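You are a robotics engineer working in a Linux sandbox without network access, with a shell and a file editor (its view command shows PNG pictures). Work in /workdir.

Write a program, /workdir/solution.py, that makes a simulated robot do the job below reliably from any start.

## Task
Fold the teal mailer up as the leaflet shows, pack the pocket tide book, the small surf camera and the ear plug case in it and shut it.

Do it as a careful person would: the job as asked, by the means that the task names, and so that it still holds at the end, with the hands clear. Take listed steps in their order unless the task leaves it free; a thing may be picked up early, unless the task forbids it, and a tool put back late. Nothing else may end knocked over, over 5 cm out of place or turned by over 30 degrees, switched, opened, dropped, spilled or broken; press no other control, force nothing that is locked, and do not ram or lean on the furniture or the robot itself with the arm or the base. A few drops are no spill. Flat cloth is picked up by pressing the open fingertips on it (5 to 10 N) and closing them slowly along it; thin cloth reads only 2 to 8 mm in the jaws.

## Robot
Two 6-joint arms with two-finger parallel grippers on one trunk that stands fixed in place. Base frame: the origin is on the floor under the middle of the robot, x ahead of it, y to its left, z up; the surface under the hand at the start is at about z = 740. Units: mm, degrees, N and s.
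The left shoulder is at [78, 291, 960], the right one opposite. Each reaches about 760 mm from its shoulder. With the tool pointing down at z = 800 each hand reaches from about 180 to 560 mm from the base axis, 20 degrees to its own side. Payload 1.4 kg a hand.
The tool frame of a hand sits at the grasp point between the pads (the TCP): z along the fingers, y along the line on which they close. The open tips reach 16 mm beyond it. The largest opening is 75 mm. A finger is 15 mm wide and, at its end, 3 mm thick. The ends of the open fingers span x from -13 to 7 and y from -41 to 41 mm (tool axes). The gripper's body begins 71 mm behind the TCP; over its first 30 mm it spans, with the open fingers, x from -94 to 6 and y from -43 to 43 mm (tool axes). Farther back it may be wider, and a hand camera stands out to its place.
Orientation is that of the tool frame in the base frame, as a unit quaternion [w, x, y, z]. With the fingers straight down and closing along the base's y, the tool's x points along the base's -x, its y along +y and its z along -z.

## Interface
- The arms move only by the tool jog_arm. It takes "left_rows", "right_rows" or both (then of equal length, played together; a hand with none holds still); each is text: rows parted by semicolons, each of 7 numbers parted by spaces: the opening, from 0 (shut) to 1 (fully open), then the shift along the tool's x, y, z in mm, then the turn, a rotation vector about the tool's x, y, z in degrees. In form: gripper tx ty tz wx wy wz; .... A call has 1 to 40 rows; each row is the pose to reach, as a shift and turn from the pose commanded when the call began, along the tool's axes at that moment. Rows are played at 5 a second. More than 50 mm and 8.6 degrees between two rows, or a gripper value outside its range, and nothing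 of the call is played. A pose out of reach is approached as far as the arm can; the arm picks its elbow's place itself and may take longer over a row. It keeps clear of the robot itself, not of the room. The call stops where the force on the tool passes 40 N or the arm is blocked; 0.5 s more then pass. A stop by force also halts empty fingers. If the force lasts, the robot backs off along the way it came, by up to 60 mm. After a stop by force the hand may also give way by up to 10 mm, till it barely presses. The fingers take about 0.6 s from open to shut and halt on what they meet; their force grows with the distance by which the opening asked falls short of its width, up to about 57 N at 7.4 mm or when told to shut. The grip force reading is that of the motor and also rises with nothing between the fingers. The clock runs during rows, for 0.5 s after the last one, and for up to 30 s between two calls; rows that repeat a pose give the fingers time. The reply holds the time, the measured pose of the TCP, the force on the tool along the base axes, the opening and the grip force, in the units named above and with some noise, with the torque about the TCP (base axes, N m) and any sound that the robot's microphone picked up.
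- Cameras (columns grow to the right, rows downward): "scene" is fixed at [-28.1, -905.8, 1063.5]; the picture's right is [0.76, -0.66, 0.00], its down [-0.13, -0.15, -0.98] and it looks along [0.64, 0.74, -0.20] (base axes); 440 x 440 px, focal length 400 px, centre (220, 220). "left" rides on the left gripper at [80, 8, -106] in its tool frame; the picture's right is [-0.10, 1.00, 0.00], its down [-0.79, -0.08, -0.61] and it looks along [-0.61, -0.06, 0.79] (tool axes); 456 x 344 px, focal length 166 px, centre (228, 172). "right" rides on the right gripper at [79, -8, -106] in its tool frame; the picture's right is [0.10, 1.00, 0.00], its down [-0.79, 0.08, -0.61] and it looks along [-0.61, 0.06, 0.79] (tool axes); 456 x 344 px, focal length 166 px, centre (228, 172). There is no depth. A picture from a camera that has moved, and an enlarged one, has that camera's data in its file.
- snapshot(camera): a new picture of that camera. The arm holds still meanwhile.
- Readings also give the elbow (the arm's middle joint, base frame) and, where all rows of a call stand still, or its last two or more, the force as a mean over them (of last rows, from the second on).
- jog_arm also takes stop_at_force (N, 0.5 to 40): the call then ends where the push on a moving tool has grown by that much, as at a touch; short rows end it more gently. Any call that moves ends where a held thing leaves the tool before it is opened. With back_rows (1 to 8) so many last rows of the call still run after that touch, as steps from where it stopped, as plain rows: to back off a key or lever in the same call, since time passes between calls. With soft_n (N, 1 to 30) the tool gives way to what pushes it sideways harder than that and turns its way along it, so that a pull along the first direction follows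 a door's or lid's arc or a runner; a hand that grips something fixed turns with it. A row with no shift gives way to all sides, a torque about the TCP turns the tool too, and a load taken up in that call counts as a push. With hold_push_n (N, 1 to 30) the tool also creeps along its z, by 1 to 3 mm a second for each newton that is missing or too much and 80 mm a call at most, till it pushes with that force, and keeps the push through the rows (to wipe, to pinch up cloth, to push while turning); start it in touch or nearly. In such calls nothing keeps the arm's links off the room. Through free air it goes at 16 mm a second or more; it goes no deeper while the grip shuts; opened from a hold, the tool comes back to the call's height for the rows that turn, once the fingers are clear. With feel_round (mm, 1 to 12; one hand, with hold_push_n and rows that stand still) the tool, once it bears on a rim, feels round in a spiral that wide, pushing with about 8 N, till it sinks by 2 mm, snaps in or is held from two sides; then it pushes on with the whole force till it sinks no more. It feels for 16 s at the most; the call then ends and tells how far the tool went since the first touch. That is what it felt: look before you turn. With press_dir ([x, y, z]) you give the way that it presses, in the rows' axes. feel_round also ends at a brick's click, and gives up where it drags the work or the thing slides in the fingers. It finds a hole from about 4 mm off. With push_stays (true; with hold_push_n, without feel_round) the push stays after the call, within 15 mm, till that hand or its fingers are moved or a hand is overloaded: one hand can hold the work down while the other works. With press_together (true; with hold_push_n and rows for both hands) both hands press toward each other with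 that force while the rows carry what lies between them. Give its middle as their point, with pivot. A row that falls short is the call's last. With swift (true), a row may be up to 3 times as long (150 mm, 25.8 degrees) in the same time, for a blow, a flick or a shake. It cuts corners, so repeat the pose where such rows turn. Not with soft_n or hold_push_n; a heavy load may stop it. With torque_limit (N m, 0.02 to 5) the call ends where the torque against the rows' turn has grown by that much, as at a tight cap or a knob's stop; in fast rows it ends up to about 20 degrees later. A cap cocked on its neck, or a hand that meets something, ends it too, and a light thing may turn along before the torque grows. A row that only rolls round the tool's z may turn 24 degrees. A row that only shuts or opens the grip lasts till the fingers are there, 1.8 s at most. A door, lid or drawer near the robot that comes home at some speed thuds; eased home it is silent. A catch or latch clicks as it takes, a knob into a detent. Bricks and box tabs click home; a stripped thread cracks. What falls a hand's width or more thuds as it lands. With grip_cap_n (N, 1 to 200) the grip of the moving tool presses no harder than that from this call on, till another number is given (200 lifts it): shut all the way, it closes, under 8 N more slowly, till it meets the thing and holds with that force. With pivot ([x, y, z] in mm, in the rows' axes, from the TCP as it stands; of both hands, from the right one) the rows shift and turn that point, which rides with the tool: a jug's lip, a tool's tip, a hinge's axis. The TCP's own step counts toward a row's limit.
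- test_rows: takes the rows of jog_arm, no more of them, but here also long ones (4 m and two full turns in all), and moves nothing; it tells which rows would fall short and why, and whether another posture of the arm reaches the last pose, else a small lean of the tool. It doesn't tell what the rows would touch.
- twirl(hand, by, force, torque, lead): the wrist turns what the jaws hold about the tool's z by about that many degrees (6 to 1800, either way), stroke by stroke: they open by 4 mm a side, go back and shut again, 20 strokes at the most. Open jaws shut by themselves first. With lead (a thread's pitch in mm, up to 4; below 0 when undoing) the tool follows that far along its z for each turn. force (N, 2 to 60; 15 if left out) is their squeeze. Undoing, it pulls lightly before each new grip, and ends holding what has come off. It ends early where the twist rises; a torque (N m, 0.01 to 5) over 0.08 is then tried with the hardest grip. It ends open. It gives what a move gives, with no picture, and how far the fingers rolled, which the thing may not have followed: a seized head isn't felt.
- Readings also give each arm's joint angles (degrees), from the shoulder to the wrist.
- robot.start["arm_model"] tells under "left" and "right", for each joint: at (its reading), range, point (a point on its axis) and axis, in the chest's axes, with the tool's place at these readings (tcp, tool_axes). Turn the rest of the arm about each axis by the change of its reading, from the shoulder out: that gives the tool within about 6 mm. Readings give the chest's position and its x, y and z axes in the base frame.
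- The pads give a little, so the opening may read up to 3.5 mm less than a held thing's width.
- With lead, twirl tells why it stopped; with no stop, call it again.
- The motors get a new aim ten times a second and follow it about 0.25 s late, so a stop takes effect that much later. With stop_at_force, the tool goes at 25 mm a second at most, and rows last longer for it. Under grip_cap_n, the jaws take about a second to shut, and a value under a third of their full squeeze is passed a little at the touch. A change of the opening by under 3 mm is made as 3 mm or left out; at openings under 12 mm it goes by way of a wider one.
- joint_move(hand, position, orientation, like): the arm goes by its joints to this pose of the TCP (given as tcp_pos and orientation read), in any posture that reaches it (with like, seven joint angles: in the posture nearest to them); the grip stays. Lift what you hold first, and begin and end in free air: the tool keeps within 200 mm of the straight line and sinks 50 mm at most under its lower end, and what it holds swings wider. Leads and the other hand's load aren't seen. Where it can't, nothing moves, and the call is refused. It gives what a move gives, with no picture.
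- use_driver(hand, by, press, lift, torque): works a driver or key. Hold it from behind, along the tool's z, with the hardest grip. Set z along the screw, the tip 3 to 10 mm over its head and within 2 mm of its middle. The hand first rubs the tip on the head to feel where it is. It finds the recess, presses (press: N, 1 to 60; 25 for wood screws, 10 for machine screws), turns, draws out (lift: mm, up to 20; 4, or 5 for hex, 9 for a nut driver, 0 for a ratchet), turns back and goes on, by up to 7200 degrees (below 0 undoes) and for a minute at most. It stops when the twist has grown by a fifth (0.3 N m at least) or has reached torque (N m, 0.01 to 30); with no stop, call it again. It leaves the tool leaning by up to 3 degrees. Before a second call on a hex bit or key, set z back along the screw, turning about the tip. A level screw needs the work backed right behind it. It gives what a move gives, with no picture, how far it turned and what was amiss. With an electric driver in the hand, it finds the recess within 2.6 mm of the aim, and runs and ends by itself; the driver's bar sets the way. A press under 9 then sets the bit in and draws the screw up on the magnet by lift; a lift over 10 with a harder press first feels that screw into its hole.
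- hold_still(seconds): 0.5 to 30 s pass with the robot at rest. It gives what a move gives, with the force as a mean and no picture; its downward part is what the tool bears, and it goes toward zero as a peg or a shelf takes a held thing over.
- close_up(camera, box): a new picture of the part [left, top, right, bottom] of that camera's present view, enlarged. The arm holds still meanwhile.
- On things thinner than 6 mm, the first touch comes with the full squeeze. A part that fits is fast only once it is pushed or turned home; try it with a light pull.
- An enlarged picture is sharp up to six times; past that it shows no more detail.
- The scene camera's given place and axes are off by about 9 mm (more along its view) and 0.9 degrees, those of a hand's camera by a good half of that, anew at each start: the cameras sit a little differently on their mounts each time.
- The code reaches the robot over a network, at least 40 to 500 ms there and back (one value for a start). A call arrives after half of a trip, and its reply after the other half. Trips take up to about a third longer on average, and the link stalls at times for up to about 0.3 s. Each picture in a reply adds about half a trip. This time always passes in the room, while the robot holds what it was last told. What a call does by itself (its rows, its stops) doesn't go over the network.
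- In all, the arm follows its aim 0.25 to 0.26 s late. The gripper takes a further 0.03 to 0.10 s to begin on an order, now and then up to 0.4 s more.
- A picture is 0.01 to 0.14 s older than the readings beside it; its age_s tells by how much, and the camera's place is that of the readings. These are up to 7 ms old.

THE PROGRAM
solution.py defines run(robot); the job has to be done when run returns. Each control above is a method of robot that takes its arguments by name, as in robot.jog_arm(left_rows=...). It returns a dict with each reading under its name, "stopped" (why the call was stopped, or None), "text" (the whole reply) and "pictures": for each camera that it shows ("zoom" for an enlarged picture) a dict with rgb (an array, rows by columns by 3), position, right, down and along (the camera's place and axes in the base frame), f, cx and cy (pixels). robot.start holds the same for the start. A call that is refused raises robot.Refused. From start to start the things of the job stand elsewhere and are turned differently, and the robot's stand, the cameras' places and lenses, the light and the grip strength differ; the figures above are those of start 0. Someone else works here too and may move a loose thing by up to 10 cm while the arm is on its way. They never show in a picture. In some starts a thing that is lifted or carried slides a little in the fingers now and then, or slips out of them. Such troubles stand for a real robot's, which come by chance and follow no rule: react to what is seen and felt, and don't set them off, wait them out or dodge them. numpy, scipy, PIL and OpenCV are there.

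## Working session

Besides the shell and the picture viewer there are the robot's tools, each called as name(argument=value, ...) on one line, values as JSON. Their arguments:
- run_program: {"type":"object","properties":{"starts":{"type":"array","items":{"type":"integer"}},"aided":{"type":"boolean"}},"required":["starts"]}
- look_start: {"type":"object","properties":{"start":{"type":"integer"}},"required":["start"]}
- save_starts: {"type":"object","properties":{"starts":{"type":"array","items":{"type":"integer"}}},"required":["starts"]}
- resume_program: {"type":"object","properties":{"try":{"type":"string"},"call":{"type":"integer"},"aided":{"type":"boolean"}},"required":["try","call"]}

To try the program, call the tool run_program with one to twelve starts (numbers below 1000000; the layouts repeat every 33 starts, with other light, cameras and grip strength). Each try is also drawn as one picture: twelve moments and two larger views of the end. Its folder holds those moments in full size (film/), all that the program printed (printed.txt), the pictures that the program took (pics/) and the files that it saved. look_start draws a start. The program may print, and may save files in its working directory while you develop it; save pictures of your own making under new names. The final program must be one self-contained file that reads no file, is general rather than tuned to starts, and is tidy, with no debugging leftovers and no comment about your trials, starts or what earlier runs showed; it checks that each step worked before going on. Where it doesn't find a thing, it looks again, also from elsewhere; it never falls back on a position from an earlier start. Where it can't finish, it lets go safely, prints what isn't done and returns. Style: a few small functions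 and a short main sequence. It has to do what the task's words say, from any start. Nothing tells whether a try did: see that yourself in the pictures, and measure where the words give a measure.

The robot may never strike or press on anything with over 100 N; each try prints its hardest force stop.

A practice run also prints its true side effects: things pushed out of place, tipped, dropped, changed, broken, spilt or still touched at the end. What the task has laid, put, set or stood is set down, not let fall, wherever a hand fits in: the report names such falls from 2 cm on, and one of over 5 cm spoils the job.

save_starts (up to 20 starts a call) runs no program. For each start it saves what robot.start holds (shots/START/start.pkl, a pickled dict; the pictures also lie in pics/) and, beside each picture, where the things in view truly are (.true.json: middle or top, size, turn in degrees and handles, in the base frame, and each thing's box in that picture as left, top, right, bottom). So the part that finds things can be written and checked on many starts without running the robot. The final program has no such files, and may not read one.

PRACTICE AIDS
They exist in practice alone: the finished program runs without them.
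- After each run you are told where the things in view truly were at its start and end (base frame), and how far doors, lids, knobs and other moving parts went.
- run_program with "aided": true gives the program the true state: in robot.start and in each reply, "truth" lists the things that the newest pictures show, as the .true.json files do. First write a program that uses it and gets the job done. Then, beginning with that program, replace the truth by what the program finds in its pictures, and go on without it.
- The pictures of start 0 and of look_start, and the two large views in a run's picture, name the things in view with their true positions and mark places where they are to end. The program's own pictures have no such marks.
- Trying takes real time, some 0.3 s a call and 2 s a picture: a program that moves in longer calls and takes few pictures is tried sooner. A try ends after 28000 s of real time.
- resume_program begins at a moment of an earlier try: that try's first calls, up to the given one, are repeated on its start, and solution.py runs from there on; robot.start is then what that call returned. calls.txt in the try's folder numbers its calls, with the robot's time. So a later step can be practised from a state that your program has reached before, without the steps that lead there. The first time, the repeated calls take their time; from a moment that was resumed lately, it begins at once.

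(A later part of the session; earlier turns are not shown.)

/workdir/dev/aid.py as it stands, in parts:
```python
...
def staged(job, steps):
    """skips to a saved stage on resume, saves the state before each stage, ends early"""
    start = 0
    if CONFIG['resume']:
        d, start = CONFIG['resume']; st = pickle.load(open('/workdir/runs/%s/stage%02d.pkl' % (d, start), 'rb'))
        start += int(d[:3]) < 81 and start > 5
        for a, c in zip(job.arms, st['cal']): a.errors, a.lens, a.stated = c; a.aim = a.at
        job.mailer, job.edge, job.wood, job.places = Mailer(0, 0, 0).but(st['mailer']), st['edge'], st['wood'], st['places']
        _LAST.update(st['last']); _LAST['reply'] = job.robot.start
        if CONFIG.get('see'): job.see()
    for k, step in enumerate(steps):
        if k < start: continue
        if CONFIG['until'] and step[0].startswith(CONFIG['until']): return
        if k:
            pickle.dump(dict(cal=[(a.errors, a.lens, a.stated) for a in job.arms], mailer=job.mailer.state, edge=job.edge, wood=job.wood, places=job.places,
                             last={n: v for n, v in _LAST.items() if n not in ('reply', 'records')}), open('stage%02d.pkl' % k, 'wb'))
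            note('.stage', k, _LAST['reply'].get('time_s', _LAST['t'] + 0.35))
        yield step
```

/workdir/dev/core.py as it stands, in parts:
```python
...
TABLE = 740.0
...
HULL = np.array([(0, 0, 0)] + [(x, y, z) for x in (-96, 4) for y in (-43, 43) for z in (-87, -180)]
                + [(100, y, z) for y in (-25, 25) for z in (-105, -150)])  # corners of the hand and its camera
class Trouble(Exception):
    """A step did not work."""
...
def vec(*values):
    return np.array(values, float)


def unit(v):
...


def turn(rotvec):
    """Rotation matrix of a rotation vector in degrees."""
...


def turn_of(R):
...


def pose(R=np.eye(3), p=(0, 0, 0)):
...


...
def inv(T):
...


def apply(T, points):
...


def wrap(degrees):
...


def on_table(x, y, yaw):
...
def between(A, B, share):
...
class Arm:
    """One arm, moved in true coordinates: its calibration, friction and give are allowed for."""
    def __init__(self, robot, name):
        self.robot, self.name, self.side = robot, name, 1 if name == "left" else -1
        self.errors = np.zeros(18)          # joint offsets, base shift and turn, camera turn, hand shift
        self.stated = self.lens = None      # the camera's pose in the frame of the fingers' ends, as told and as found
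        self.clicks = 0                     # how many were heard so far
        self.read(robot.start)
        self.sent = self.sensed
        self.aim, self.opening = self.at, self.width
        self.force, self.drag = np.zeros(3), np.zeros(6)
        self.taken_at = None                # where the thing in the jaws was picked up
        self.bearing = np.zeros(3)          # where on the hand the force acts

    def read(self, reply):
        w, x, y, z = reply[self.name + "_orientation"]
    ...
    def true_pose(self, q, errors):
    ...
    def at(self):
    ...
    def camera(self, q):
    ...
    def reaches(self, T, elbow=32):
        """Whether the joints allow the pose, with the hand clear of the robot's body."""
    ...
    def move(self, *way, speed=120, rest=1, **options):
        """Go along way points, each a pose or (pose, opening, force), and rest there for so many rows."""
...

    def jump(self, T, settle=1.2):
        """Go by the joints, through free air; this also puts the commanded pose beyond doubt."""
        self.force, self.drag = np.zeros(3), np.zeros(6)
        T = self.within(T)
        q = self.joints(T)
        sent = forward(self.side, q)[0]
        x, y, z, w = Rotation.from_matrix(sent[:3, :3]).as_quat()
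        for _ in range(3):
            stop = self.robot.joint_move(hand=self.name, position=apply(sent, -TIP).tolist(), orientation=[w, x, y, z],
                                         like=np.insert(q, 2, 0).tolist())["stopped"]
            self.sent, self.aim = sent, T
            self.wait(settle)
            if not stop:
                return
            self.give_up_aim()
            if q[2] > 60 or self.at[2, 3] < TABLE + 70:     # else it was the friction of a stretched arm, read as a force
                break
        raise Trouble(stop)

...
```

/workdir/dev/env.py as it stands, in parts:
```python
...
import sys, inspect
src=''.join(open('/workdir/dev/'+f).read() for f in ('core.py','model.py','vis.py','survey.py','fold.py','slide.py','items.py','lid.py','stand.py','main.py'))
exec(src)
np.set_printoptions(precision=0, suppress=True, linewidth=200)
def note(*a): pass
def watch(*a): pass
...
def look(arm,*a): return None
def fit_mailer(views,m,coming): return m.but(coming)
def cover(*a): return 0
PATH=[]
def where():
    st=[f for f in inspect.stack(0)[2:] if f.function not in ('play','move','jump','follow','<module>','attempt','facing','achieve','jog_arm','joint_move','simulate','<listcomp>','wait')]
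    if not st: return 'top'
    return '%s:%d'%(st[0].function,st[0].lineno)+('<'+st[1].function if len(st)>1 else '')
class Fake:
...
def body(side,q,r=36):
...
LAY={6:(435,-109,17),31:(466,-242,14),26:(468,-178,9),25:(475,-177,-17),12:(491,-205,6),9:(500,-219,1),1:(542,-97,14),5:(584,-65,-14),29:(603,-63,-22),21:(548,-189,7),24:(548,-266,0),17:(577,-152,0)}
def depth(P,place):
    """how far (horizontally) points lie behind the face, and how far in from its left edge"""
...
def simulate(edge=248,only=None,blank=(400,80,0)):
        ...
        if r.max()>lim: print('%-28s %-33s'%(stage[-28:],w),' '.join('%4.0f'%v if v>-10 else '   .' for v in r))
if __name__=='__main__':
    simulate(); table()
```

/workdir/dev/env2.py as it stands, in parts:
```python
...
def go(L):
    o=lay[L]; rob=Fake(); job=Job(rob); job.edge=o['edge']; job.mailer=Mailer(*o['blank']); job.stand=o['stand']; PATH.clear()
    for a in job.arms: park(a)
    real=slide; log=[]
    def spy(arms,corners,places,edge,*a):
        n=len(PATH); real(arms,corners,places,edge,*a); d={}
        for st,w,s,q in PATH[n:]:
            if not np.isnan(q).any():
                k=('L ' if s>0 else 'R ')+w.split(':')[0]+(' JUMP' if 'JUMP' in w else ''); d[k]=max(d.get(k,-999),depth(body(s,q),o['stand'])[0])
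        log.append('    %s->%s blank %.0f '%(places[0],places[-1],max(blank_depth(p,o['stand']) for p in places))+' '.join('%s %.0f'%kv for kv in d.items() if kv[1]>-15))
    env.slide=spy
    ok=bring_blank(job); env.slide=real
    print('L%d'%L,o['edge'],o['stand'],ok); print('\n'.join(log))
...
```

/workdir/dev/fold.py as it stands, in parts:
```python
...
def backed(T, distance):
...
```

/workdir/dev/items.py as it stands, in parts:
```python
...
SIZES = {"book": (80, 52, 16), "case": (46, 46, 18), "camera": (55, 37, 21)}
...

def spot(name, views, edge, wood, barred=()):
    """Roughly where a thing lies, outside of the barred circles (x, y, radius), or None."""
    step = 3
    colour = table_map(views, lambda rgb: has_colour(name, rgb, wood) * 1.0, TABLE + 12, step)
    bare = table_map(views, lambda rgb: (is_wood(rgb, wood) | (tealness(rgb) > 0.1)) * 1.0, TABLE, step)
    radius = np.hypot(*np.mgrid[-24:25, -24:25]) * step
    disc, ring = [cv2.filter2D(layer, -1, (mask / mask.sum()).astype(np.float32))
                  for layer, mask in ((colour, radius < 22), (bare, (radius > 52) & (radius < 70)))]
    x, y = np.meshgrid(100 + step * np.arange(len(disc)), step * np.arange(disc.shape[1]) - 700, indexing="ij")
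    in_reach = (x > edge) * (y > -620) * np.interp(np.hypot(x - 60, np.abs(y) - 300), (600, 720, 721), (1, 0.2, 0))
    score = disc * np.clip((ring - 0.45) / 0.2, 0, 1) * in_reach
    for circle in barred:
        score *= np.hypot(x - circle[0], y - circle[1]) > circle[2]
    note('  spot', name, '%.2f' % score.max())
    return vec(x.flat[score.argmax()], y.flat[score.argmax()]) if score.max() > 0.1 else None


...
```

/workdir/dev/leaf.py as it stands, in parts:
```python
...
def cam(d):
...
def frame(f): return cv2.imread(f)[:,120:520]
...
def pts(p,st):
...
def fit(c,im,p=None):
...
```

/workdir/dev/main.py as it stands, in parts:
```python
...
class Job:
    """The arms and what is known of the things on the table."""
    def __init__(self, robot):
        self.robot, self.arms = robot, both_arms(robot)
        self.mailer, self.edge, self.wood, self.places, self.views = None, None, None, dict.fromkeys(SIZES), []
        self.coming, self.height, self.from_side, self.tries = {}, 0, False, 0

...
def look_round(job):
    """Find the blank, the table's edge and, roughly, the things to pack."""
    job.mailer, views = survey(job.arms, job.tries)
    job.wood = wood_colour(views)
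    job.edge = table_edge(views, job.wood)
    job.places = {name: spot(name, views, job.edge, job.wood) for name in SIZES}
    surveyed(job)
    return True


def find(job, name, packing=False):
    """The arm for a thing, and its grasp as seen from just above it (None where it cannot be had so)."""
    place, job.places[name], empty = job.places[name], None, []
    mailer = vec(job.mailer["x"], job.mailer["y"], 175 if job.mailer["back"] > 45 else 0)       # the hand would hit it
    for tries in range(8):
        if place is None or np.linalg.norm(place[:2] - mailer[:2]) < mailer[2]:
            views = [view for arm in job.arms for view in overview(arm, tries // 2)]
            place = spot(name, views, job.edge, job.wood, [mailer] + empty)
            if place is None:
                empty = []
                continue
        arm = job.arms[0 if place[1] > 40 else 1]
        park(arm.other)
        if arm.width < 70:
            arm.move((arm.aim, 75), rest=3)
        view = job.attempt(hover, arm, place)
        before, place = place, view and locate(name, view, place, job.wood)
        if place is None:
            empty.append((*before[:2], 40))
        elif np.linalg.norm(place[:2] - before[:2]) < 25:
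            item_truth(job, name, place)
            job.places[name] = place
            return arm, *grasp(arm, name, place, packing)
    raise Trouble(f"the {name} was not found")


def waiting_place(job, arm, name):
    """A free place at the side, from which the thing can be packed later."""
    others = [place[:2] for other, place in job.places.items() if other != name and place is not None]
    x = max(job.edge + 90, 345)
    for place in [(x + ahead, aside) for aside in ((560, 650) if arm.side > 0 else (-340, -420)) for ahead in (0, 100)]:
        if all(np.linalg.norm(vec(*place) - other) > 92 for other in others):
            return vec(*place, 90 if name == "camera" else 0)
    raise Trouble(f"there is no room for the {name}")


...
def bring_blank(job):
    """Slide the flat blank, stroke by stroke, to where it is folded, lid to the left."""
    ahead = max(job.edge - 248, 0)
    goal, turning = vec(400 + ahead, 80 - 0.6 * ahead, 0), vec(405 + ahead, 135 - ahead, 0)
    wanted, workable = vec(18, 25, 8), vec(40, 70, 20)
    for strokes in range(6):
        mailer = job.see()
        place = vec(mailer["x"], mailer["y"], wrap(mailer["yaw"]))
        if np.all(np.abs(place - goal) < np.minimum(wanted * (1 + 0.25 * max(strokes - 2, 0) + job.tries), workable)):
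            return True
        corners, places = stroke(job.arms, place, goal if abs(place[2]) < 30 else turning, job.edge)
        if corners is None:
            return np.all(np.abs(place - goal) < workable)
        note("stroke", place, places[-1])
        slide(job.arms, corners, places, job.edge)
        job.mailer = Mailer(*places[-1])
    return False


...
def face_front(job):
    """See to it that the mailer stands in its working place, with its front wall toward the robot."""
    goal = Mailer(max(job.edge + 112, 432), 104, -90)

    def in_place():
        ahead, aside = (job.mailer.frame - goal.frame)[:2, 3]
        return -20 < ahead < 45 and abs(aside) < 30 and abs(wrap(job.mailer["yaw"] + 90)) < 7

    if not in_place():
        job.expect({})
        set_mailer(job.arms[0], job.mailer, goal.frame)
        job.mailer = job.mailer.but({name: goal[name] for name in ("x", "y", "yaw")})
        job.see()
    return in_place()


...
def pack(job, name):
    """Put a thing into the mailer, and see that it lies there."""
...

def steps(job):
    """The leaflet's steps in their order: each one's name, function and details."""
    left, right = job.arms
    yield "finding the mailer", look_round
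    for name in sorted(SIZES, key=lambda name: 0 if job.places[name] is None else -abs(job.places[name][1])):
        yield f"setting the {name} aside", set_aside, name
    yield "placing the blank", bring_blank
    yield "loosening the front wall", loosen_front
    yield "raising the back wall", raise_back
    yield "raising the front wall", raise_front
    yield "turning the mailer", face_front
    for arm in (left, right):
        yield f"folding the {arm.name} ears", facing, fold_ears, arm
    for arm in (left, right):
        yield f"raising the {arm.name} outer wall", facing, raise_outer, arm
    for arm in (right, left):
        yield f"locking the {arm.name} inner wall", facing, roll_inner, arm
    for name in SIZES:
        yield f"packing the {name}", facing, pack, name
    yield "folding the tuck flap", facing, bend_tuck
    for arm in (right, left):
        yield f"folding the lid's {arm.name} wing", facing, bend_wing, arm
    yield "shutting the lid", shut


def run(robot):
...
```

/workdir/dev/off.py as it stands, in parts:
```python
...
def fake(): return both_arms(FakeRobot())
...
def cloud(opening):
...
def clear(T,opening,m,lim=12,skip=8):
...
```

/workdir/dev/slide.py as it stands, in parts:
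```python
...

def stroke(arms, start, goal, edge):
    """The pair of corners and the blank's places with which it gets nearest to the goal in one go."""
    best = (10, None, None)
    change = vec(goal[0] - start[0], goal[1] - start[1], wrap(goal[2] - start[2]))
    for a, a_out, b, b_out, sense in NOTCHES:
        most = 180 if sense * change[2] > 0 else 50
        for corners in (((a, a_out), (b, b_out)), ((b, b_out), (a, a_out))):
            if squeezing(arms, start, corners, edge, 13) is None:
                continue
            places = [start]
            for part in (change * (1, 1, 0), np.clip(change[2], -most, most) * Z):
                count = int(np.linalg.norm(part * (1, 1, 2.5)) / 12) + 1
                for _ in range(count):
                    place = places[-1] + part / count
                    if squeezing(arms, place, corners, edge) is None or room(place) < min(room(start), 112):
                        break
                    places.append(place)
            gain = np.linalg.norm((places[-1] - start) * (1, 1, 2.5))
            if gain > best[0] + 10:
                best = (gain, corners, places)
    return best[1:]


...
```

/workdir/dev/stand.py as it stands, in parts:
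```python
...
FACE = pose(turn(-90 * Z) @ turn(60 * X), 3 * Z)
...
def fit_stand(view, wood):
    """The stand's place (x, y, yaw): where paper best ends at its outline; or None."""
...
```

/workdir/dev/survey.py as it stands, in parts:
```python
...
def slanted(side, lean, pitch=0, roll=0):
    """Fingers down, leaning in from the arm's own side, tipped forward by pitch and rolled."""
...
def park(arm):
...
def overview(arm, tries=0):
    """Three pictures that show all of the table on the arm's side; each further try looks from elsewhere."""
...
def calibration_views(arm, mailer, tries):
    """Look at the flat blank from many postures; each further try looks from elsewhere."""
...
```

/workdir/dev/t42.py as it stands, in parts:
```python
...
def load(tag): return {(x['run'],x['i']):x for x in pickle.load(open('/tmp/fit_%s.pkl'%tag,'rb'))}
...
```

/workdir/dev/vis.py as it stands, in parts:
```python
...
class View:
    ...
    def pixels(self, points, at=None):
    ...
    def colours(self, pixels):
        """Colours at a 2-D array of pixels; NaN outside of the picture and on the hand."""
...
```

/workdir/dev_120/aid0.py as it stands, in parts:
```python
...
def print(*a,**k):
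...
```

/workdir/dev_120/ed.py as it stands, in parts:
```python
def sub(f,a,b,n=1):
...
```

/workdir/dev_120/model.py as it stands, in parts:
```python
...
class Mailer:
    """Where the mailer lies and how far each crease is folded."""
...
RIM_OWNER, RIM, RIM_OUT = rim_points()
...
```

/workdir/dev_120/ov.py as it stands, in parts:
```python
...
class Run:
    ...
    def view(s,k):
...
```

```bash
cd /workdir/dev; cat > env3.py <<'EOF'
"""variants of the working place / poses: turn of the stand needed, and the least elbow angle"""
from env import *
import env
def variant(*subs):
    s=src
    for a,b in subs:
        assert s.count(a)==1,a
        s=s.replace(a,b)
    keep={k:env.__dict__[k] for k in ('look','fit_mailer','cover')}
    exec(s,env.__dict__); env.__dict__.update(keep)
    w=env.Arm.within; tilts={}
    def within(self,T):
        U=w(self,T); a=np.linalg.norm(turn_of(U[:3,:3].T@T[:3,:3]))
        if a>3: k=self.name[0]+' '+self.robot.stage[-14:]; tilts[k]=max(tilts.get(k,0),round(a))
        return U
    env.Arm.within=within
    simulate(); return tilts
def turned(place,a,cor=(130,-300)):
    c=apply(on_table(*place),(*cor,0)); M=pose(p=c)@pose(turn(-a*Z))@pose(p=-c)@on_table(*place)
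    return M[0,3],M[1,3],place[2]-a
def clouds():
    out={}
    for st,w,s,q in PATH:
        if s<0 and not np.isnan(q).any():
            P=body(s,q); P=P[(P[:,0]>420)&(P[:,1]<0)]
            if len(P): out.setdefault(st[-14:]+' '+w.split(':')[0],[]).append(P)
    return {k:np.concatenate(v) for k,v in out.items()}
def need(P,place):
    for a in np.arange(0,45,.5):
        if depth(P,turned(place,a))[0]<0: return a
    return 45
def summary(name,*subs,lays=(6,26,31,25,12,1),top=5):
    t=variant(*subs); C=clouds(); allp=np.concatenate(list(C.values()))
    el={}
    for st,w,s,q in PATH:
        if s<0 and 'JUMP' not in w: el[w.split(':')[0]]=min(el.get(w.split(':')[0],999),q[2])
    print(name,'| need',[float(need(allp,LAY[l])) for l in lays],'| tilts',t,'| elbow',[(k,round(v)) for k,v in sorted(el.items(),key=lambda kv:kv[1])[:4]])
    print('      ',sorted([(float(need(P,LAY[6])),k) for k,P in C.items()],reverse=True)[:top])
G='goal = Mailer(max(job.edge + 112, 432), 104, -90)'
def goal(x,y,a): return [(G,'goal = Mailer(%d,%d,%d)'%(x,y,a-90)),('abs(wrap(job.mailer["yaw"] + 90))','abs(wrap(job.mailer["yaw"] - goal["yaw"]))')]
if __name__=='__main__':
    for g in [(432,104,0),(432,130,0),(432,155,0),(420,155,0),(432,130,-8),(432,155,-8),(432,180,-8),(420,180,-8),(432,180,-15),(420,200,-15),(400,220,-15)]:
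        summary(g,*goal(*g))
EOF
OMP_NUM_THREADS=1 python3 env3.py
```

```text
(432, 104, 0) | need [34.0, 20.5, 14.0, 12.0, 10.0, 8.5] | tilts {'l the front wall': 4, 'r the front wall': 4, 'r  the back wall': 4, 'r ing the mailer': 10, 'l  the left ears': 4, 'r  the left ears': 10, 'r the right ears': 10, 'l eft outer wall': 4, 'r eft outer wall': 10, 'r ght outer wall': 10, 'r ght inner wall': 10, 'r eft inner wall': 10, 'r cking the book': 10, 'r cking the case': 10, 'r ing the camera': 10, "l id's left wing": 8, 'r utting the lid': 10} | elbow [('stow', 33), ('see', 38), ('fold_wing', 71), ('get_under', 73)]
       [(34.0, 'the right ears fold_ear'), (32.0, 'the right ears erect'), (23.5, "d's right wing fold_wing"), (18.0, 'ght outer wall get_under'), (16.5, 'the front wall sweep')]
(432, 130, 0) | need [32.0, 16.0, 8.5, 9.0, 6.5, 8.0] | tilts {'l the front wall': 4, 'r the front wall': 4, 'r  the back wall': 4, 'r ing the mailer': 14, 'l  the left ears': 4, 'r  the left ears': 14, 'r the right ears': 14, 'l eft outer wall': 8, 'r eft outer wall': 14, 'r ght outer wall': 14, 'r ght inner wall': 14, 'r eft inner wall': 14, 'r cking the book': 14, 'r cking the case': 14, 'r ing the camera': 14, "l id's left wing": 10, 'r utting the lid': 14} | elbow [('stow', 32), ('see', 38), ('get_under', 69), ('touch', 70)]
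       [(32.0, 'the right ears fold_ear'), (30.5, 'the right ears erect'), (22.5, "d's right wing fold_wing"), (17.5, 'ght outer wall get_under'), (16.5, 'the front wall sweep')]
(432, 155, 0) | need [31.0, 13.0, 3.0, 5.0, 0.5, 8.5] | tilts {'l the front wall': 4, 'r the front wall': 4, 'r  the back wall': 4, 'r ing the mailer': 18, 'l  the left ears': 4, 'r  the left ears': 18, 'r the right ears': 18, 'l eft outer wall': 12, 'r eft outer wall': 18, 'r ght outer wall': 18, 'r ght inner wall': 18, 'r eft inner wall': 18, 'r cking the book': 18, 'r cking the case': 18, 'r ing the camera': 18, "l id's left wing": 14, 'r utting the lid': 18} | elbow [('stow', 33), ('see', 38), ('hold_floor', 60), ('lift', 60)]
       [(31.0, 'the right ears fold_ear'), (28.0, 'the right ears erect'), (22.0, "d's right wing fold_wing"), (17.5, 'ght outer wall get_under'), (16.5, 'the front wall sweep')]
(420, 155, 0) | need [28.0, 10.5, 2.5, 5.0, 0.0, 4.0] | tilts {'l the front wall': 4, 'r the front wall': 4, 'r  the back wall': 4, 'r ing the mailer': 16, 'l  the left ears': 8, 'r  the left ears': 16, 'r the right ears': 16, 'l eft outer wall': 10, 'r eft outer wall': 16, 'r ght outer wall': 16, 'r ght inner wall': 16, 'r eft inner wall': 16, 'r cking the book': 16, 'r cking the case': 16, 'r ing the camera': 16, "l id's left wing": 12, 'r utting the lid': 16} | elbow [('stow', 33), ('see', 34), ('hold_floor', 64), ('lift', 64)]
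       [(28.0, 'the right ears fold_ear'), (25.5, 'the right ears erect'), (20.0, "d's right wing fold_wing"), (16.5, 'the front wall sweep'), (15.5, 'ght outer wall get_under')]
(432, 130, -8) | need [25.0, 10.0, 2.5, 5.0, 0.0, 0.0] | tilts {'l the front wall': 4, 'r the front wall': 4, 'r  the back wall': 4, 'r ing the mailer': 14, 'l  the left ears': 8, 'r  the left ears': 14, 'r the right ears': 18, 'l eft outer wall': 18, 'r eft outer wall': 14, 'r ght outer wall': 14, 'r ght inner wall': 14, 'l eft inner wall': 6, 'r eft inner wall': 14, 'r cking the book': 14, 'r cking the case': 14, 'r ing the camera': 14, 'r  the tuck flap': 4, "l id's left wing": 18, 'r utting the lid': 14} | elbow [('stow', 31), ('see', 38), ('lift', 69), ('hold_floor', 69)]
       [(25.0, 'the right ears fold_ear'), (25.0, 'the right ears erect'), (16.5, 'the front wall sweep'), (15.5, "d's right wing fold_wing"), (13.0, ' the back wall press')]
(432, 155, -8) | need [24.5, 9.0, 2.5, 5.0, 0.0, 1.0] | tilts {'l the front wall': 4, 'r the front wall': 4, 'r  the back wall': 4, 'r ing the mailer': 18, 'l  the left ears': 10, 'r  the left ears': 18, 'r the right ears': 18, 'l eft outer wall': 20, 'r eft outer wall': 18, 'r ght outer wall': 18, 'r ght inner wall': 18, 'l eft inner wall': 10, 'r eft inner wall': 18, 'r cking the book': 18, 'r cking the case': 18, 'r ing the camera': 18, "l id's left wing": 20, 'r utting the lid': 18} | elbow [('stow', 32), ('see', 38), ('lift', 59), ('hold_floor', 59)]
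       [(24.5, 'the right ears erect'), (24.0, 'the right ears fold_ear'), (16.5, 'the front wall sweep'), (15.5, "d's right wing fold_wing"), (13.0, ' the back wall press')]
(432, 180, -8) | need [23.5, 9.0, 2.5, 5.0, 0.0, 0.0] | tilts {'l the front wall': 4, 'r the front wall': 4, 'r  the back wall': 4, 'r ing the mailer': 20, 'l  the left ears': 16, 'r  the left ears': 20, 'r the right ears': 20, 'l the right ears': 6, 'l eft outer wall': 24, 'r eft outer wall': 20, 'r ght outer wall': 20, 'r ght inner wall': 20, 'l eft inner wall': 14, 'r eft inner wall': 20, 'r cking the book': 20, 'r cking the case': 20, 'r ing the camera': 20, 'r  the tuck flap': 4, "r d's right wing": 4, "l id's left wing": 24, "r id's left wing": 4, 'l utting the lid': 6, 'r utting the lid': 20} | elbow [('stow', 32), ('see', 33), ('hold_floor', 46), ('lift', 46)]
       [(23.5, 'the right ears fold_ear'), (21.5, 'the right ears erect'), (16.5, 'the front wall sweep'), (15.5, "d's right wing fold_wing"), (13.0, ' the back wall press')]
(420, 180, -8) | need [21.0, 9.0, 2.5, 5.0, 0.0, 0.0] | tilts {'l the front wall': 4, 'r the front wall': 4, 'r  the back wall': 4, 'r ing the mailer': 20, 'l  the left ears': 14, 'r  the left ears': 20, 'r the right ears': 20, 'l the right ears': 8, 'l eft outer wall': 24, 'r eft outer wall': 20, 'r ght outer wall': 20, 'r ght inner wall': 20, 'l eft inner wall': 14, 'r eft inner wall': 20, 'r cking the book': 20, 'r cking the case': 20, 'r ing the camera': 20, "l id's left wing": 22, 'l utting the lid': 8, 'r utting the lid': 20} | elbow [('stow', 33), ('see', 33), ('lift', 51), ('hold_floor', 51)]
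       [(21.0, 'the right ears fold_ear'), (19.0, 'the right ears erect'), (16.5, 'the front wall sweep'), (13.0, ' the back wall press'), (12.5, 'the front wall press')]
(432, 180, -15) | need [17.0, 9.0, 2.5, 5.0, 0.0, 0.0] | tilts {'l the front wall': 4, 'r the front wall': 4, 'r  the back wall': 4, 'r ing the mailer': 20, 'l  the left ears': 26, 'r  the left ears': 20, 'r the right ears': 22, 'l the right ears': 6, 'l eft outer wall': 34, 'r eft outer wall': 20, 'r ght outer wall': 20, 'r ght inner wall': 20, 'l eft inner wall': 24, 'r eft inner wall': 20, 'r cking the book': 20, 'r cking the case': 20, 'r ing the camera': 20, 'r  the tuck flap': 4, "r d's right wing": 4, "l id's left wing": 30, "r id's left wing": 4, 'l utting the lid': 6, 'r utting the lid': 20} | elbow [('see', 33), ('stow', 33), ('lift', 43), ('hold_floor', 43)]
       [(17.0, 'the right ears fold_ear'), (16.5, 'the front wall sweep'), (15.5, 'the right ears erect'), (13.0, ' the back wall press'), (12.5, 'the front wall press')]
(420, 200, -15) | need [16.5, 9.0, 2.5, 5.0, 0.0, 0.0] | tilts {'l the front wall': 4, 'r the front wall': 4, 'r  the back wall': 4, 'r ing the mailer': 22, 'l  the left ears': 28, 'r  the left ears': 22, 'r the right ears': 22, 'l the right ears': 14, 'l eft outer wall': 34, 'r eft outer wall': 22, 'r ght outer wall': 22, 'r ght inner wall': 22, 'l eft inner wall': 26, 'r eft inner wall': 22, 'r cking the book': 22, 'r cking the case': 22, 'r ing the camera': 22, 'r  the tuck flap': 6, "r d's right wing": 6, "l id's left wing": 32, "r id's left wing": 6, 'l utting the lid': 14, 'r utting the lid': 22} | elbow [('hold_floor', 32), ('lift', 32), ('stow', 33), ('see', 34)]
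       [(16.5, 'the front wall sweep'), (13.0, ' the back wall press'), (12.5, 'the front wall press'), (12.5, 'the front wall fold_front'), (12.0, 'the right ears fold_ear')]
(400, 220, -15) | need [16.5, 9.0, 2.5, 5.0, 0.0, 0.0] | tilts {'l the front wall': 4, 'r the front wall': 4, 'r  the back wall': 4, 'r ing the mailer': 24, 'l  the left ears': 28, 'r  the left ears': 24, 'r the right ears': 30, 'l the right ears': 22, 'l eft outer wall': 34, 'r eft outer wall': 24, 'r ght outer wall': 24, 'r ght inner wall': 24, 'l eft inner wall': 26, 'r eft inner wall': 24, 'r cking the book': 24, 'r cking the case': 26, 'r ing the camera': 24, 'r  the tuck flap': 6, "r d's right wing": 6, "r id's left wing": 22, "l id's left wing": 34, 'l utting the lid': 22, 'r utting the lid': 24} | elbow [('stow', 32), ('see', 32), ('lift', 34), ('hold_floor', 34)]
       [(16.5, 'the front wall sweep'), (13.0, ' the back wall press'), (12.5, 'the front wall press'), (12.5, 'the front wall fold_front'), (11.5, 'the front wall lift')]
```

```bash
cd /workdir/dev; cat > t57.py <<'EOF'
from off import *
arms=fake()
def fork(place,up,slant,lean,roll,ins=22,op=75):
    """open jaws round the left edge; the rear pad bears on it"""
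    F=on_table(*place); edge=apply(F@FACE,(0,up,-3))
    R=F[:3,:3]@turn(slant*Z)@slanted(1,lean,0,roll)
    rear=np.sign(R[:,1]@F[:3,0])
    return pose(R,edge)@pose(p=(0,-rear*op/2,ins))
def free(T,place):
    h=apply(T,HULL); C=apply(T,cloud(75)[::7])
    box=(C[:,0]>365)&(C[:,0]<500)&(C[:,1]>0)&(C[:,2]<TABLE+80)
    return not box.any() and h[:,2].min()>TABLE+12
def search(arm,place,d):
    way=-on_table(*place)[:3,0]*(d+5)
    for slant in range(10,71,5):
        out=[]
        for up,lean,roll in itertools.product((50,80,110,140),(40,55,70,85,100),(60,90,120,-60,-90,-120)):
            s=fork(place,up,slant,lean,roll); e=pose(p=way)@s; P=[s,backed(s,50),e,backed(e,50)]
            if all(arm.reaches(T) for T in P) and all(free(T,place) for T in P): out.append((up,lean,roll))
        if out: return slant,out[:4]
for p,d in [((600,-85,-4),160),((580,-85,-2),145),((560,-90,0),125),((540,-95,3),105),((557,-170,-3),90),((530,-175,0),60),((527,-235,6),60),((530,-185,-25),55),((590,-100,7),50)]:
    print(p,*[(a.name[0],search(a,p,d)) for a in arms])
EOF
OMP_NUM_THREADS=1 python3 t57.py
```

```text
(600, -85, -4) ('l', (45, [(110, 70, 60)])) ('r', (55, [(50, 40, 90), (50, 55, 60), (80, 70, 60), (110, 40, 120)]))
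(580, -85, -2) ('l', (30, [(140, 70, 60)])) ('r', (50, [(50, 55, 60), (80, 40, 90), (80, 55, 60), (110, 40, 120)]))
(560, -90, 0) ('l', (20, [(140, 70, 60)])) ('r', (40, [(110, 40, -90), (110, 55, -90)]))
(540, -95, 3) ('l', (10, [(140, 70, 60)])) ('r', (25, [(80, 40, -120)]))
(557, -170, -3) ('l', (20, [(110, 85, 60)])) ('r', (20, [(50, 40, 90), (50, 40, -120)]))
(530, -175, 0) ('l', (10, [(110, 55, 120), (110, 85, 60), (140, 70, 120), (140, 85, 60)])) ('r', (15, [(50, 40, 90), (50, 40, -90), (50, 40, -120), (80, 40, -120)]))
(527, -235, 6) ('l', (10, [(110, 70, 120), (140, 85, 90), (140, 85, 120)])) ('r', (10, [(50, 40, 60), (50, 40, 90), (50, 40, -60), (50, 40, -90)]))
(530, -185, -25) ('l', (25, [(110, 70, 120), (140, 85, 120)])) ('r', (35, [(50, 40, -120), (80, 40, -120)]))
(590, -100, 7) ('l', (10, [(80, 55, 120), (110, 55, 120), (110, 70, 120), (140, 70, 90)])) ('r', (35, [(80, 40, -90)]))
```

```bash
cd /workdir/dev; cat > t57.py <<'EOF'
from off import *
arms=fake()
def fork(place,up,slant,lean,roll,gap=12,ins=28):
    F=on_table(*place); edge=apply(F@FACE,(0,up,-3))
    R=F[:3,:3]@turn(slant*Z)@slanted(1,lean,0,roll)
    rear=np.sign(R[:,1]@F[:3,0])
    return pose(R,edge)@pose(p=(0,rear*(gap-37.5),ins))
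def search(arm,place,d,elbow=32):
    way=-on_table(*place)[:3,0]*(d+12)
    for slant in range(10,61,5):
        out=[]
        for up,lean,roll in itertools.product((80,110,140,170,200),(25,40,55,70,85,100),(45,60,90,120,-60,-90,-120)):
            s=fork(place,up,slant,lean,roll); e=pose(p=way)@s; P=[s,backed(s,55),e,backed(e,55)]
            if all(arm.reaches(T,elbow) for T in P) and apply(s,HULL[1:])[:,2].min()>TABLE+85: out.append((up,lean,roll))
        if out: return slant,out[:4]
for p,d in [((600,-85,-4),160),((580,-85,-2),145),((560,-90,0),125),((540,-95,3),105),((557,-170,-3),90),((530,-175,0),60),((527,-235,6),60),((530,-185,-25),55),((590,-100,7),50)]:
    print(p,*[(a.name[0],search(a,p,d)) for a in arms])
EOF
OMP_NUM_THREADS=1 python3 t57.py; OMP_NUM_THREADS=1 python3 - <<'EOF'
import sys; sys.path.insert(0,'/workdir/dev')
from ov import *
import leaf
for n in ('131_start204','137_start336'):
    d='/workdir/runs/'+n; c=leaf.cam(d); fs=sorted(glob.glob(d+'/film/*.png'))
    a,_=leaf.fit(c,leaf.frame(fs[0])); b,_=leaf.fit(c,leaf.frame(fs[-1]),a)
    print(n,a,b,leaf.pts(a,[0,0]),leaf.pts(b,[0,0]))
EOF
```

```text
(600, -85, -4) ('l', (50, [(170, 85, 45)])) ('r', (55, [(200, 70, 120)]))
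(580, -85, -2) ('l', (35, [(170, 85, 45), (200, 70, 120), (200, 85, 60)])) ('r', (55, [(170, 55, 120), (200, 70, 90), (200, 70, 120)]))
(560, -90, 0) ('l', (15, [(200, 70, 120)])) ('r', (45, [(80, 25, 120)]))
(540, -95, 3) ('l', (10, [(170, 85, 45), (200, 70, 120), (200, 85, 60)])) ('r', (40, [(80, 25, 120), (110, 25, 120), (110, 25, -90), (110, 40, 90)]))
(557, -170, -3) ('l', (60, [(170, 85, 45)])) ('r', (35, [(80, 25, 90), (80, 25, 120), (110, 25, 120), (110, 25, -90)]))
(530, -175, 0) ('l', (30, [(170, 85, 45)])) ('r', (10, [(80, 25, -120)]))
(527, -235, 6) ('l', None) ('r', (10, [(80, 25, 60), (80, 25, 90), (110, 25, 90), (110, 25, -90)]))
(530, -185, -25) ('l', None) ('r', (30, [(80, 25, -120)]))
(590, -100, 7) ('l', (30, [(170, 85, 45)])) ('r', (45, [(170, 55, 120), (170, 85, 45), (200, 70, 120), (200, 85, 60)]))
131_start204 [ 576.  -288.6  -74.7] [ 656.4 -336.1  -91. ] [ 449.2 -105.2  742. ] [ 586.2 -124.5  742. ]
137_start336 [ 571.8 -294.5  -74.4] [ 657.8 -295.9  -92.2] [ 444.1 -111.8  742. ] [591.8 -83.  742. ]
```

```bash
cd /workdir/dev; cat > t57.py <<'EOF'
from off import *
arms=fake()
def fork(place,up,slant,dip,roll,gap=12,ins=28):
    R=turn(slant*Y)@turn(-dip*Z)@np.array([Y,Z,X]).T@turn(roll*Z)
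    return on_table(*place)@FACE@pose(R,(0,up,-3))@pose(p=(0,np.sign(R[2,1])*(37.5-gap),ins))
def search(arm,place,d,elbow=32):
    way=-on_table(*place)[:3,0]*(d+12)
    for slant in range(10,66,5):
        out=[]
        for up,dip,roll in itertools.product((110,140,170,200,230),(-15,0,15,30,45),(-35,0,35,145,180,215)):
            s=fork(place,up,slant,dip,roll); e=pose(p=way)@s; P=[s,backed(s,55),e,backed(e,55)]
            if apply(s,HULL[1:])[:,2].min()>TABLE+85 and all(arm.reaches(T,elbow) for T in P): out.append((up,dip,roll))
        if out: return slant,out[:4]
for p,d in [((600,-85,-4),160),((585,-110,-1),145),((580,-85,-2),145),((560,-90,0),125),((540,-95,3),105),((557,-170,-3),90),((530,-175,0),60),((527,-235,6),60),((530,-185,-25),55),((590,-100,7),50)]:
    print(p,*[(a.name[0],search(a,p,d)) for a in arms])
EOF
OMP_NUM_THREADS=1 python3 t57.py
```

```text
(600, -85, -4) ('l', (50, [(170, -15, 145)])) ('r', (55, [(230, -15, 215)]))
(585, -110, -1) ('l', (40, [(170, -15, 145)])) ('r', (50, [(170, -15, 145), (200, -15, 180), (230, -15, 215)]))
(580, -85, -2) ('l', (15, [(230, -15, -35)])) ('r', (50, [(200, -15, 180), (230, -15, 215)]))
(560, -90, 0) ('l', (15, [(230, -15, -35)])) ('r', (50, [(170, -15, 145), (200, -15, 180), (230, -15, 180), (230, -15, 215)]))
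(540, -95, 3) ('l', (10, [(140, 0, 145), (230, -15, 180), (230, 0, 215)])) ('r', (45, [(200, -15, 145), (200, -15, 180), (200, 0, 215), (230, -15, 180)]))
(557, -170, -3) ('l', None) ('r', (45, [(170, -15, 145), (170, 0, 180), (200, -15, 145), (200, -15, 180)]))
(530, -175, 0) ('l', (10, [(200, -15, -35)])) ('r', (40, [(170, 0, 180), (200, 0, 35), (200, 0, 215), (230, -15, 145)]))
(527, -235, 6) ('l', None) ('r', (25, [(200, 0, 35), (200, 0, 215)]))
(530, -185, -25) ('l', None) ('r', (60, [(110, 30, 0), (110, 30, 215), (140, 0, 145), (140, 15, 0)]))
(590, -100, 7) ('l', (10, [(200, -15, -35)])) ('r', (40, [(200, -15, 180), (230, -15, 215)]))
```

```bash
cd /workdir/dev; cat > t58.py <<'EOF'
from ov import *
import off
from multiprocessing import Pool
last=[]
off.note=lambda *a: last.append(a)
def one(d):
    n=d.split('/')[-2]; L=int(n.split('start')[1])%33
    try:
        r=Run(n); v=r.view(4); v.at=v.arm.camera(v.q)
        if np.abs(v.at[:3,3]-(330,-318,1060)).max()>90: return
    except Exception as e: return
    fit_stand(v,r.st['wood']); return L,n,last[-1][1].round(),float(last[-1][2])
with Pool(4) as P: R=[r for r in P.map(one,sorted(glob.glob('/workdir/runs/1[0-3]*/stage01.pkl'))) if r]
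print(len(R)); 
for r in sorted(R,key=lambda r:r[3])[:10]: print(r)
for L in (1,6,9,12,25,26,31): print(L,[(r[2].astype(int).tolist(),r[3]) for r in R if r[0]==L])
EOF
OMP_NUM_THREADS=1 python3 t58.py
cat > env4.py <<'EOF'
"""survey poses on a perfect robot, against the stand"""
from env import *
import env, pickle
lay=pickle.load(open('/workdir/dev/lay.pkl','rb'))
env.sight_fingers=lambda *a: None
Fake.close_up=lambda s,**k: {'pictures':{'zoom':None}}
for L in (1,2,5,6,9,12,17,21,24,25,26,28,29,31):
    o=lay[L]; rob=Fake(); job=Job(rob); PATH.clear()
    for a in job.arms: park(a)
    for t in range(1):
        for a in job.arms: overview(a,t); calibration_views(a,Mailer(*o['blank']),t)
    d={}
    for st,w,s,q in PATH:
        if not np.isnan(q).any():
            k=('L ' if s>0 else 'R ')+w.split(':')[0]+(' JUMP' if 'JUMP' in w else ''); d[k]=max(d.get(k,-999),depth(body(s,q),o['stand'])[0])
    print(L,{k:round(v) for k,v in d.items() if v>-20},{k:None if v is None else v.round().tolist() for k,v in o['places'].items()})
EOF
OMP_NUM_THREADS=1 python3 env4.py
```

```text
84
(22, '135_start319', array([ 810., -132.,  -13.]), 0.14)
(22, '132_start220', array([ 798., -154.,  -11.]), 0.17)
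(13, '109_start13', array([763., -40.,  -7.]), 0.24)
(10, '124_start76', array([706., -25., -10.]), 0.25)
(13, '105_start13', array([765., -37.,  -7.]), 0.26)
(10, '120_start76', array([703., -28., -10.]), 0.26)
(3, '111_start69', array([717., -65.,   6.]), 0.28)
(14, '120_start47', array([687., -87.,   2.]), 0.28)
(3, '124_start69', array([719., -68.,   6.]), 0.28)
(14, '131_start212', array([687., -83.,   2.]), 0.28)
1 [([542, -97, 15], 0.52), ([542, -97, 14], 0.5)]
6 [([435, -108, 18], 0.62), ([435, -101, 18], 0.48), ([436, -109, 17], 0.6)]
9 [([501, -219, 0], 0.57), ([500, -226, 1], 0.51), ([498, -219, 1], 0.61)]
12 [([493, -210, 5], 0.52), ([493, -210, 6], 0.51)]
25 [([472, -180, -17], 0.4), ([474, -177, -17], 0.4)]
26 [([468, -180, 9], 0.61), ([468, -178, 9], 0.61)]
31 [([466, -242, 14], 0.56), ([468, -241, 14], 0.48)]
1 {} {'book': [520.0, 461.0], 'case': [286.0, 407.0], 'camera': [331.0, -151.0]}
2 {} {'book': [499.0, 272.0], 'case': [382.0, 239.0], 'camera': [313.0, -193.0]}
5 {} {'book': [532.0, 296.0], 'case': [496.0, 464.0], 'camera': [337.0, -205.0]}
6 {} {'book': [367.0, 329.0], 'case': [277.0, 356.0], 'camera': [286.0, -325.0]}
9 {} {'book': [454.0, 272.0], 'case': [304.0, 332.0], 'camera': [328.0, -370.0]}
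12 {} {'book': [373.0, 299.0], 'case': [277.0, 404.0], 'camera': [349.0, -256.0]}
17 {} {'book': [394.0, 392.0], 'case': [466.0, 557.0], 'camera': [304.0, -175.0]}
21 {} {'book': [511.0, 299.0], 'case': [277.0, 404.0], 'camera': [457.0, -325.0]}
24 {} {'book': [541.0, 329.0], 'case': [457.0, 209.0], 'camera': [289.0, -385.0]}
25 {} {'book': [490.0, 368.0], 'case': [253.0, 365.0], 'camera': [460.0, -361.0]}
26 {} {'book': [367.0, 512.0], 'case': [310.0, 410.0], 'camera': [406.0, -55.0]}
28 {} {'book': [376.0, 374.0], 'case': [409.0, 254.0], 'camera': [316.0, -361.0]}
29 {} {'book': [523.0, 416.0], 'case': [364.0, 434.0], 'camera': [304.0, -163.0]}
31 {} {'book': [382.0, 317.0], 'case': [280.0, 188.0], 'camera': [241.0, -259.0]}
```

```bash
cd /workdir/dev; cp -r /workdir/dev /workdir/dev_137 2>/dev/null; cat > stand.py <<'EOF'
# ---------------------------------------------------------------- the leaflet's loose stand

# the face, from the left end of its foot: x along the foot, y up the slope, z toward the reader
FACE = pose(turn(-90 * Z) @ turn(60 * X), 3 * Z)
FACE_SIZE = vec(420, 305)


def paperness(rgb, wood):
    """1 where a pixel is bluer than wood and not dark, else 0."""
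    red, green, blue = np.moveaxis(rgb / wood, -1, 0)
    return np.clip((blue - 1.1 * green) / 0.06, 0, 1) * (green > 0.3)


def face_outline(inset):
    """Points round the leaflet's face, so far within its edge."""
    shares = np.linspace(0.03, 0.97, 24)
    near, far = np.full(2, inset), FACE_SIZE - inset
    points = [(share * FACE_SIZE[0], y, 0) for y in (near[1], far[1]) for share in shares]
    return apply(FACE, points + [(x, share * FACE_SIZE[1], 0) for x in (near[0], far[0]) for share in shares])


def fit_stand(views, wood):
    """The stand's place (x, y, yaw), from the first view in which paper ends at such an outline; or None."""
    for view in views:
        place = vec(640, -140, 0)
        for step, counts in ((20, (13, 12, 8)), (8, (4, 4, 4)), (3, (4, 4, 4))):
            grid = np.meshgrid(*[np.arange(-count, count + 1) for count in counts])
            places = place + np.stack(grid, -1).reshape(-1, 3) * step * (1, 1, 0.2)
            frames = np.array([on_table(*place) for place in places])
            outlines = [face_outline(inset) @ frames[:, :3, :3].transpose(0, 2, 1) + frames[:, None, :3, 3] for inset in (step, -step)]
            within, beyond = (paperness(view.colours(view.pixels(outline)), wood) for outline in outlines)
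            contrast = np.nan_to_num(within - beyond).mean(1)
            place = places[contrast.argmax()]
        note("  stand", place, "%.2f" % contrast.max())
        if contrast.max() > 0.2:
            return place


def overlap(stand, points):
    """How deep each point lies in the space behind the face; below 0 where it is clear."""
    if stand is None:
        return np.full(np.shape(points)[:-1], -999)
    x, y, z = np.moveaxis(apply(inv(on_table(*stand) @ FACE), points), -1, 0)
    return np.min([x, FACE_SIZE[0] - x, FACE_SIZE[1] - y, -z], 0)


def way_round(arm, goal):
    """The poses by which a hand goes to the goal, so that it does not sweep the stand on its way."""
    def swept(*poses):
        joints = [arm.joints(T) for T in poses]
        way = [q for a, b in zip(joints, joints[1:]) for q in np.linspace(np.nan_to_num(a), b, 12)]
        return max(overlap(arm.stand, apply(arm.true_pose(q, arm.errors), HULL)).max() for q in way)

    least = max(swept(arm.at, arm.at), swept(goal, goal), -25)
    vias = [pose(p=(-back, 0, 30)) @ between(arm.at, goal, share) for back in (70, 130, 190) for share in (0.5, 0.8, 0.2)]
    ways = [[goal]] + [[via, goal] for via in vias if via[0, 3] > 250 and arm.reaches(via)]
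    return next((way for way in ways if swept(arm.at, *way) < least + 10), [goal])


def forking(stand, up, slant, dip, roll):
    """Open jaws round the left edge of the face, so far up; slanted off its plane, dipped and rolled."""
    R = turn(slant * Y) @ turn(-dip * Z) @ np.array([Y, Z, X]).T @ turn(roll * Z)
    return on_table(*stand) @ FACE @ pose(R, (0, up, -3)) @ pose(p=(0, 25 * np.sign(R[2, 1]), 28))


def pull_stand(arms, stand, way, mailer):
    """Hook a finger behind the stand's left edge, as flat to the face as a hand gets, and draw that end along."""
    options = range(10, 61, 5), arms, (110, 140, 170, 200, 230), (0, 15, -15), (0, 180, 35, -35, 145, 215)
    for slant, arm, up, dip, roll in itertools.product(*options):
        start = forking(stand, up, slant, dip, roll)
        end = pose(p=way + 12 * unit(way)) @ start
        poses = [backed(start, 55), start, end, backed(pose(p=-12 * unit(way)) @ end, 55)]
        _, y, z = np.concatenate([apply(T, (HULL + HULL[:, None]).reshape(-1, 3) / 2) for T in poses]).T
        if np.all(z > TABLE + np.where(y > mailer["y"] - 120, 90, 25)) and all(arm.reaches(T) for T in poses):
            break
    else:
        raise Trouble("the leaflet is out of reach")
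    note("  hook", arm.name, slant, up, dip, roll, way)
    above = [arm.within(pose(p=(-45, 0, 45)) @ T) for T in (poses[0], poses[3])]
    arm.move((arm.aim, 75), rest=3)
    arm.jump(above[0])
    arm.move(poses[0], start, speed=60)
    arm.move((end, 75, unit(way)), speed=35, rest=3)
    arm.move(backed(poses[3], -55), poses[3], above[1], speed=60, rest=0)
    park(arm)
EOF
cat ed.py; grep -n "def look" -A16 vis.py
```

```text
def sub(f,a,b,n=1):
    s=open(f).read(); assert a in s,(f,a); open(f,'w').write(s.replace(a,b) if n==0 else s.replace(a,b,n))
def fn(f,name,new):
    """replace a top-level function (or a method when name starts with spaces)"""
    import re
    s=open(f).read(); ind=len(name)-len(name.lstrip()); a=s.index('\n'+' '*ind+'def '+name.strip()+'(')+1
    m=re.search(r'\n\n+(?= {0,%d}\S)'%ind,s[a:]); b=a+m.start() if m else len(s.rstrip('\n'))
    open(f,'w').write(s[:a]+new.strip('\n')+s[b:] if new.strip() else s[:a]+s[b:].lstrip('\n'))
31:def look(arm, part=WHOLE):
32-    """What a hand's camera sees, with the hand itself blanked out."""
33-    if part == WHOLE:
34-        reply = arm.robot.snapshot(camera=arm.name)
35-    else:
36-        reply = arm.robot.close_up(camera=arm.name, box=list(part))
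37-    picture = reply["pictures"][arm.name if part == WHOLE else "zoom"]
38-    q = inverse(arm.side, camera_pose(picture) @ inv(arm.stated))
39-    view = View(picture, arm.camera(q))
40-    view.arm, view.q = arm, q
41-    finger = vec((8, -3, 3), (-6, -3, 3), (8, 6, 3), (-6, 6, 3), (10, -3, -78), (-95, -3, -78), (10, 28, -78), (10, 20, -50))
42-    palm = [(x, y, -75) for x, y in ((12, -64), (12, 64), (-400, -300), (-400, 300))]
43-    for shape in (palm, *[(finger + Y * arm.width / 2) * (1, side, 1) for side in (1, -1)]):
44-        cv2.fillConvexPoly(view.rgb, cv2.convexHull(view.pixels(shape, arm.lens).astype(np.int32)), (np.nan,) * 3)
45-    return view if keep(view, reply) else view
46-
47-
```

```bash
cd /workdir/dev; python3 - <<'EOF'
from ed import *
sub('core.py','''        self.bearing = np.zeros(3)          # where on the hand the force acts
''','''        self.bearing = np.zeros(3)          # where on the hand the force acts
        self.stand = None                   # where the leaflet stands
''')
sub('core.py','''    def jump(self, T, settle=1.2):
        """Go by the joints, through free air; this also puts the commanded pose beyond doubt."""
        self.force, self.drag = np.zeros(3), np.zeros(6)
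        T = self.within(T)
        q = self.joints(T)
''','''    def jump(self, T, settle=1.2):
        """Go through free air, round the leaflet."""
        for point in way_round(self, self.within(T)):
            self.swing(point, settle)

    def swing(self, T, settle):
        """Go by the joints; this also puts the commanded pose beyond doubt."""
        self.force, self.drag = np.zeros(3), np.zeros(6)
        q = self.joints(T)
''')
sub('stand.py','''    return next((way for way in ways if swept(arm.at, *way) < least + 10), [goal])''','''    way = next((way for way in ways if swept(arm.at, *way) < least + 10), [goal])
    if len(way) > 1: note("  via", arm.name, way[0][:3, 3], goal[:3, 3])
    return way''')
sub('items.py','def spot(name, views, edge, wood, barred=()):','def spot(name, views, edge, wood, stand, barred=()):')
sub('items.py','''    score = disc * np.clip((ring - 0.45) / 0.2, 0, 1) * in_reach
''','''    score = disc * np.clip((ring - 0.45) / 0.2, 0, 1) * in_reach * (overlap(stand, np.stack([x, y, 0 * x + TABLE], -1)) < -8)
''')
sub('main.py','''        self.mailer, self.edge, self.wood, self.places, self.views = None, None, None, dict.fromkeys(SIZES), []
''','''        self.mailer, self.stand, self.edge, self.wood, self.places, self.views = None, None, None, None, dict.fromkeys(SIZES), []
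''')
sub('main.py','''    """Find the blank, the table's edge and, roughly, the things to pack."""''','''    """Find the blank, the table's edge, the leaflet's stand and, roughly, the things to pack."""''')
sub('main.py','''    job.places = {name: spot(name, views, job.edge, job.wood) for name in SIZES}
''','''    job.stand = job.arms[1].stand = fit_stand(views[4:], job.wood)
    job.places = {name: spot(name, views, job.edge, job.wood, job.stand) for name in SIZES}
''')
sub('main.py','spot(name, views, job.edge, job.wood, [mailer] + empty)','spot(name, views, job.edge, job.wood, job.stand, [mailer] + empty)')
sub('main.py','''        if all(np.linalg.norm(vec(*place) - other) > 92 for other in others):''','''        if all(np.linalg.norm(vec(*place) - other) > 92 for other in others) and overlap(job.stand, (*place, TABLE)) < -35:''')
sub('main.py','''    goal, turning = vec(400 + ahead, 80 - 0.6 * ahead, 0), vec(405 + ahead, 135 - ahead, 0)
''','''    goal, turnings = vec(400 + ahead, 80 - 0.6 * ahead, 0), [vec(405 + ahead - by, 135 - ahead + by, 0) for by in (0, 15, 30, 45)]
''')
sub('main.py','''        corners, places = stroke(job.arms, place, goal''','''        turning = min(turnings, key=lambda turning: max(grazing(job.stand, place, turning), -5))
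        corners, places = stroke(job.arms, place, goal''')
sub('slide.py','''def stroke(''','''def grazing(stand, start, goal):
    """How deep the blank gets into the leaflet's stand, as it is shifted and then turned to the goal."""
    shifted = vec(*goal[:2], start[2])
    places = [*np.linspace(start, shifted, 10), *np.linspace(shifted, goal, 40)]
    return max(overlap(stand, apply(on_table(*place), RIM)).max() for place in places)


def stroke(''')
sub('main.py','''def steps(job):''','''def restore_stand(job):
    """Where the leaflet stands so close that the work pushes it back, draw it forward again."""
    if job.stand is None or job.stand[0] > 620:
        return True
    stand = job.arms[1].stand = fit_stand(overview(job.arms[1], job.tries)[1:], job.wood)
    if stand is None:
        raise Trouble("the leaflet is not in sight")
    corner, middle = apply(on_table(*job.stand), STAND_MARKS) - apply(on_table(*stand), STAND_MARKS)
    note("  off", corner, middle, stand[2] - job.stand[2])
    if np.linalg.norm(middle) < 20 + 7 * job.tries:
        return True
    pull_stand(job.arms, stand, corner, job.mailer)
    return False


def steps(job):''')
sub('main.py','''    yield "shutting the lid", shut
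''','''    yield "shutting the lid", shut
    yield "putting the leaflet back", restore_stand
''')
sub('stand.py','''FACE_SIZE = vec(420, 305)
''','''FACE_SIZE = vec(420, 305)
STAND_MARKS = vec((0, 0, 0), (85, -210, 0))     # the left end of its foot, and its middle
''')
sub('aid.py','''st['edge'], st['wood'], st['places']
''','''st['edge'], st['wood'], st['places']
        job.stand = job.arms[1].stand = st.get('stand')
''')
sub('aid.py','places=job.places,','places=job.places, stand=job.stand,')
EOF
sed -i "s/job.mailer=Mailer(\*o\['blank'\]); job.stand=o\['stand'\]/job.mailer=Mailer(*o['blank']); job.stand=job.arms[1].stand=o['stand']/; s/n=len(PATH); real(arms,corners,places,edge,\*a); d={}/n=len(PATH); real(arms,corners,places,edge,*a); [park(a) for a in arms[::-1]]; d={}/" env2.py; sed -i "s/'move','jump',/'move','jump','swing',/; s/^def note(\*a): pass/def note(*a):\n    if a[0]=='  via': print(*a)/" env.py; OMP_NUM_THREADS=1 python3 env2.py 1 6 9 25 26 31 12
```

```text
Traceback (most recent call last):
  File "/workdir/dev/env2.py", line 21, in <module>
    for L in [int(a) for a in sys.argv[1:]] or (1,2,5,6,9,12,17,21,24,25,26,28,29,31): go(L)
                                                                                       ~~^^^
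  File "/workdir/dev/env2.py", line 19, in go
    ok=bring_blank(job); env.slide=real
  File "<string>", line 1570, in bring_blank
  File "/workdir/dev/env2.py", line 13, in spy
    n=len(PATH); real(arms,corners,places,edge,*a); [park(a) for a in arms[::-1]]; d={}
                 ~~~~^^^^^^^^^^^^^^^^^^^^^^^^^^^^^
  File "<string>", line 1045, in slide
TypeError: 'NoneType' object is not subscriptable
```

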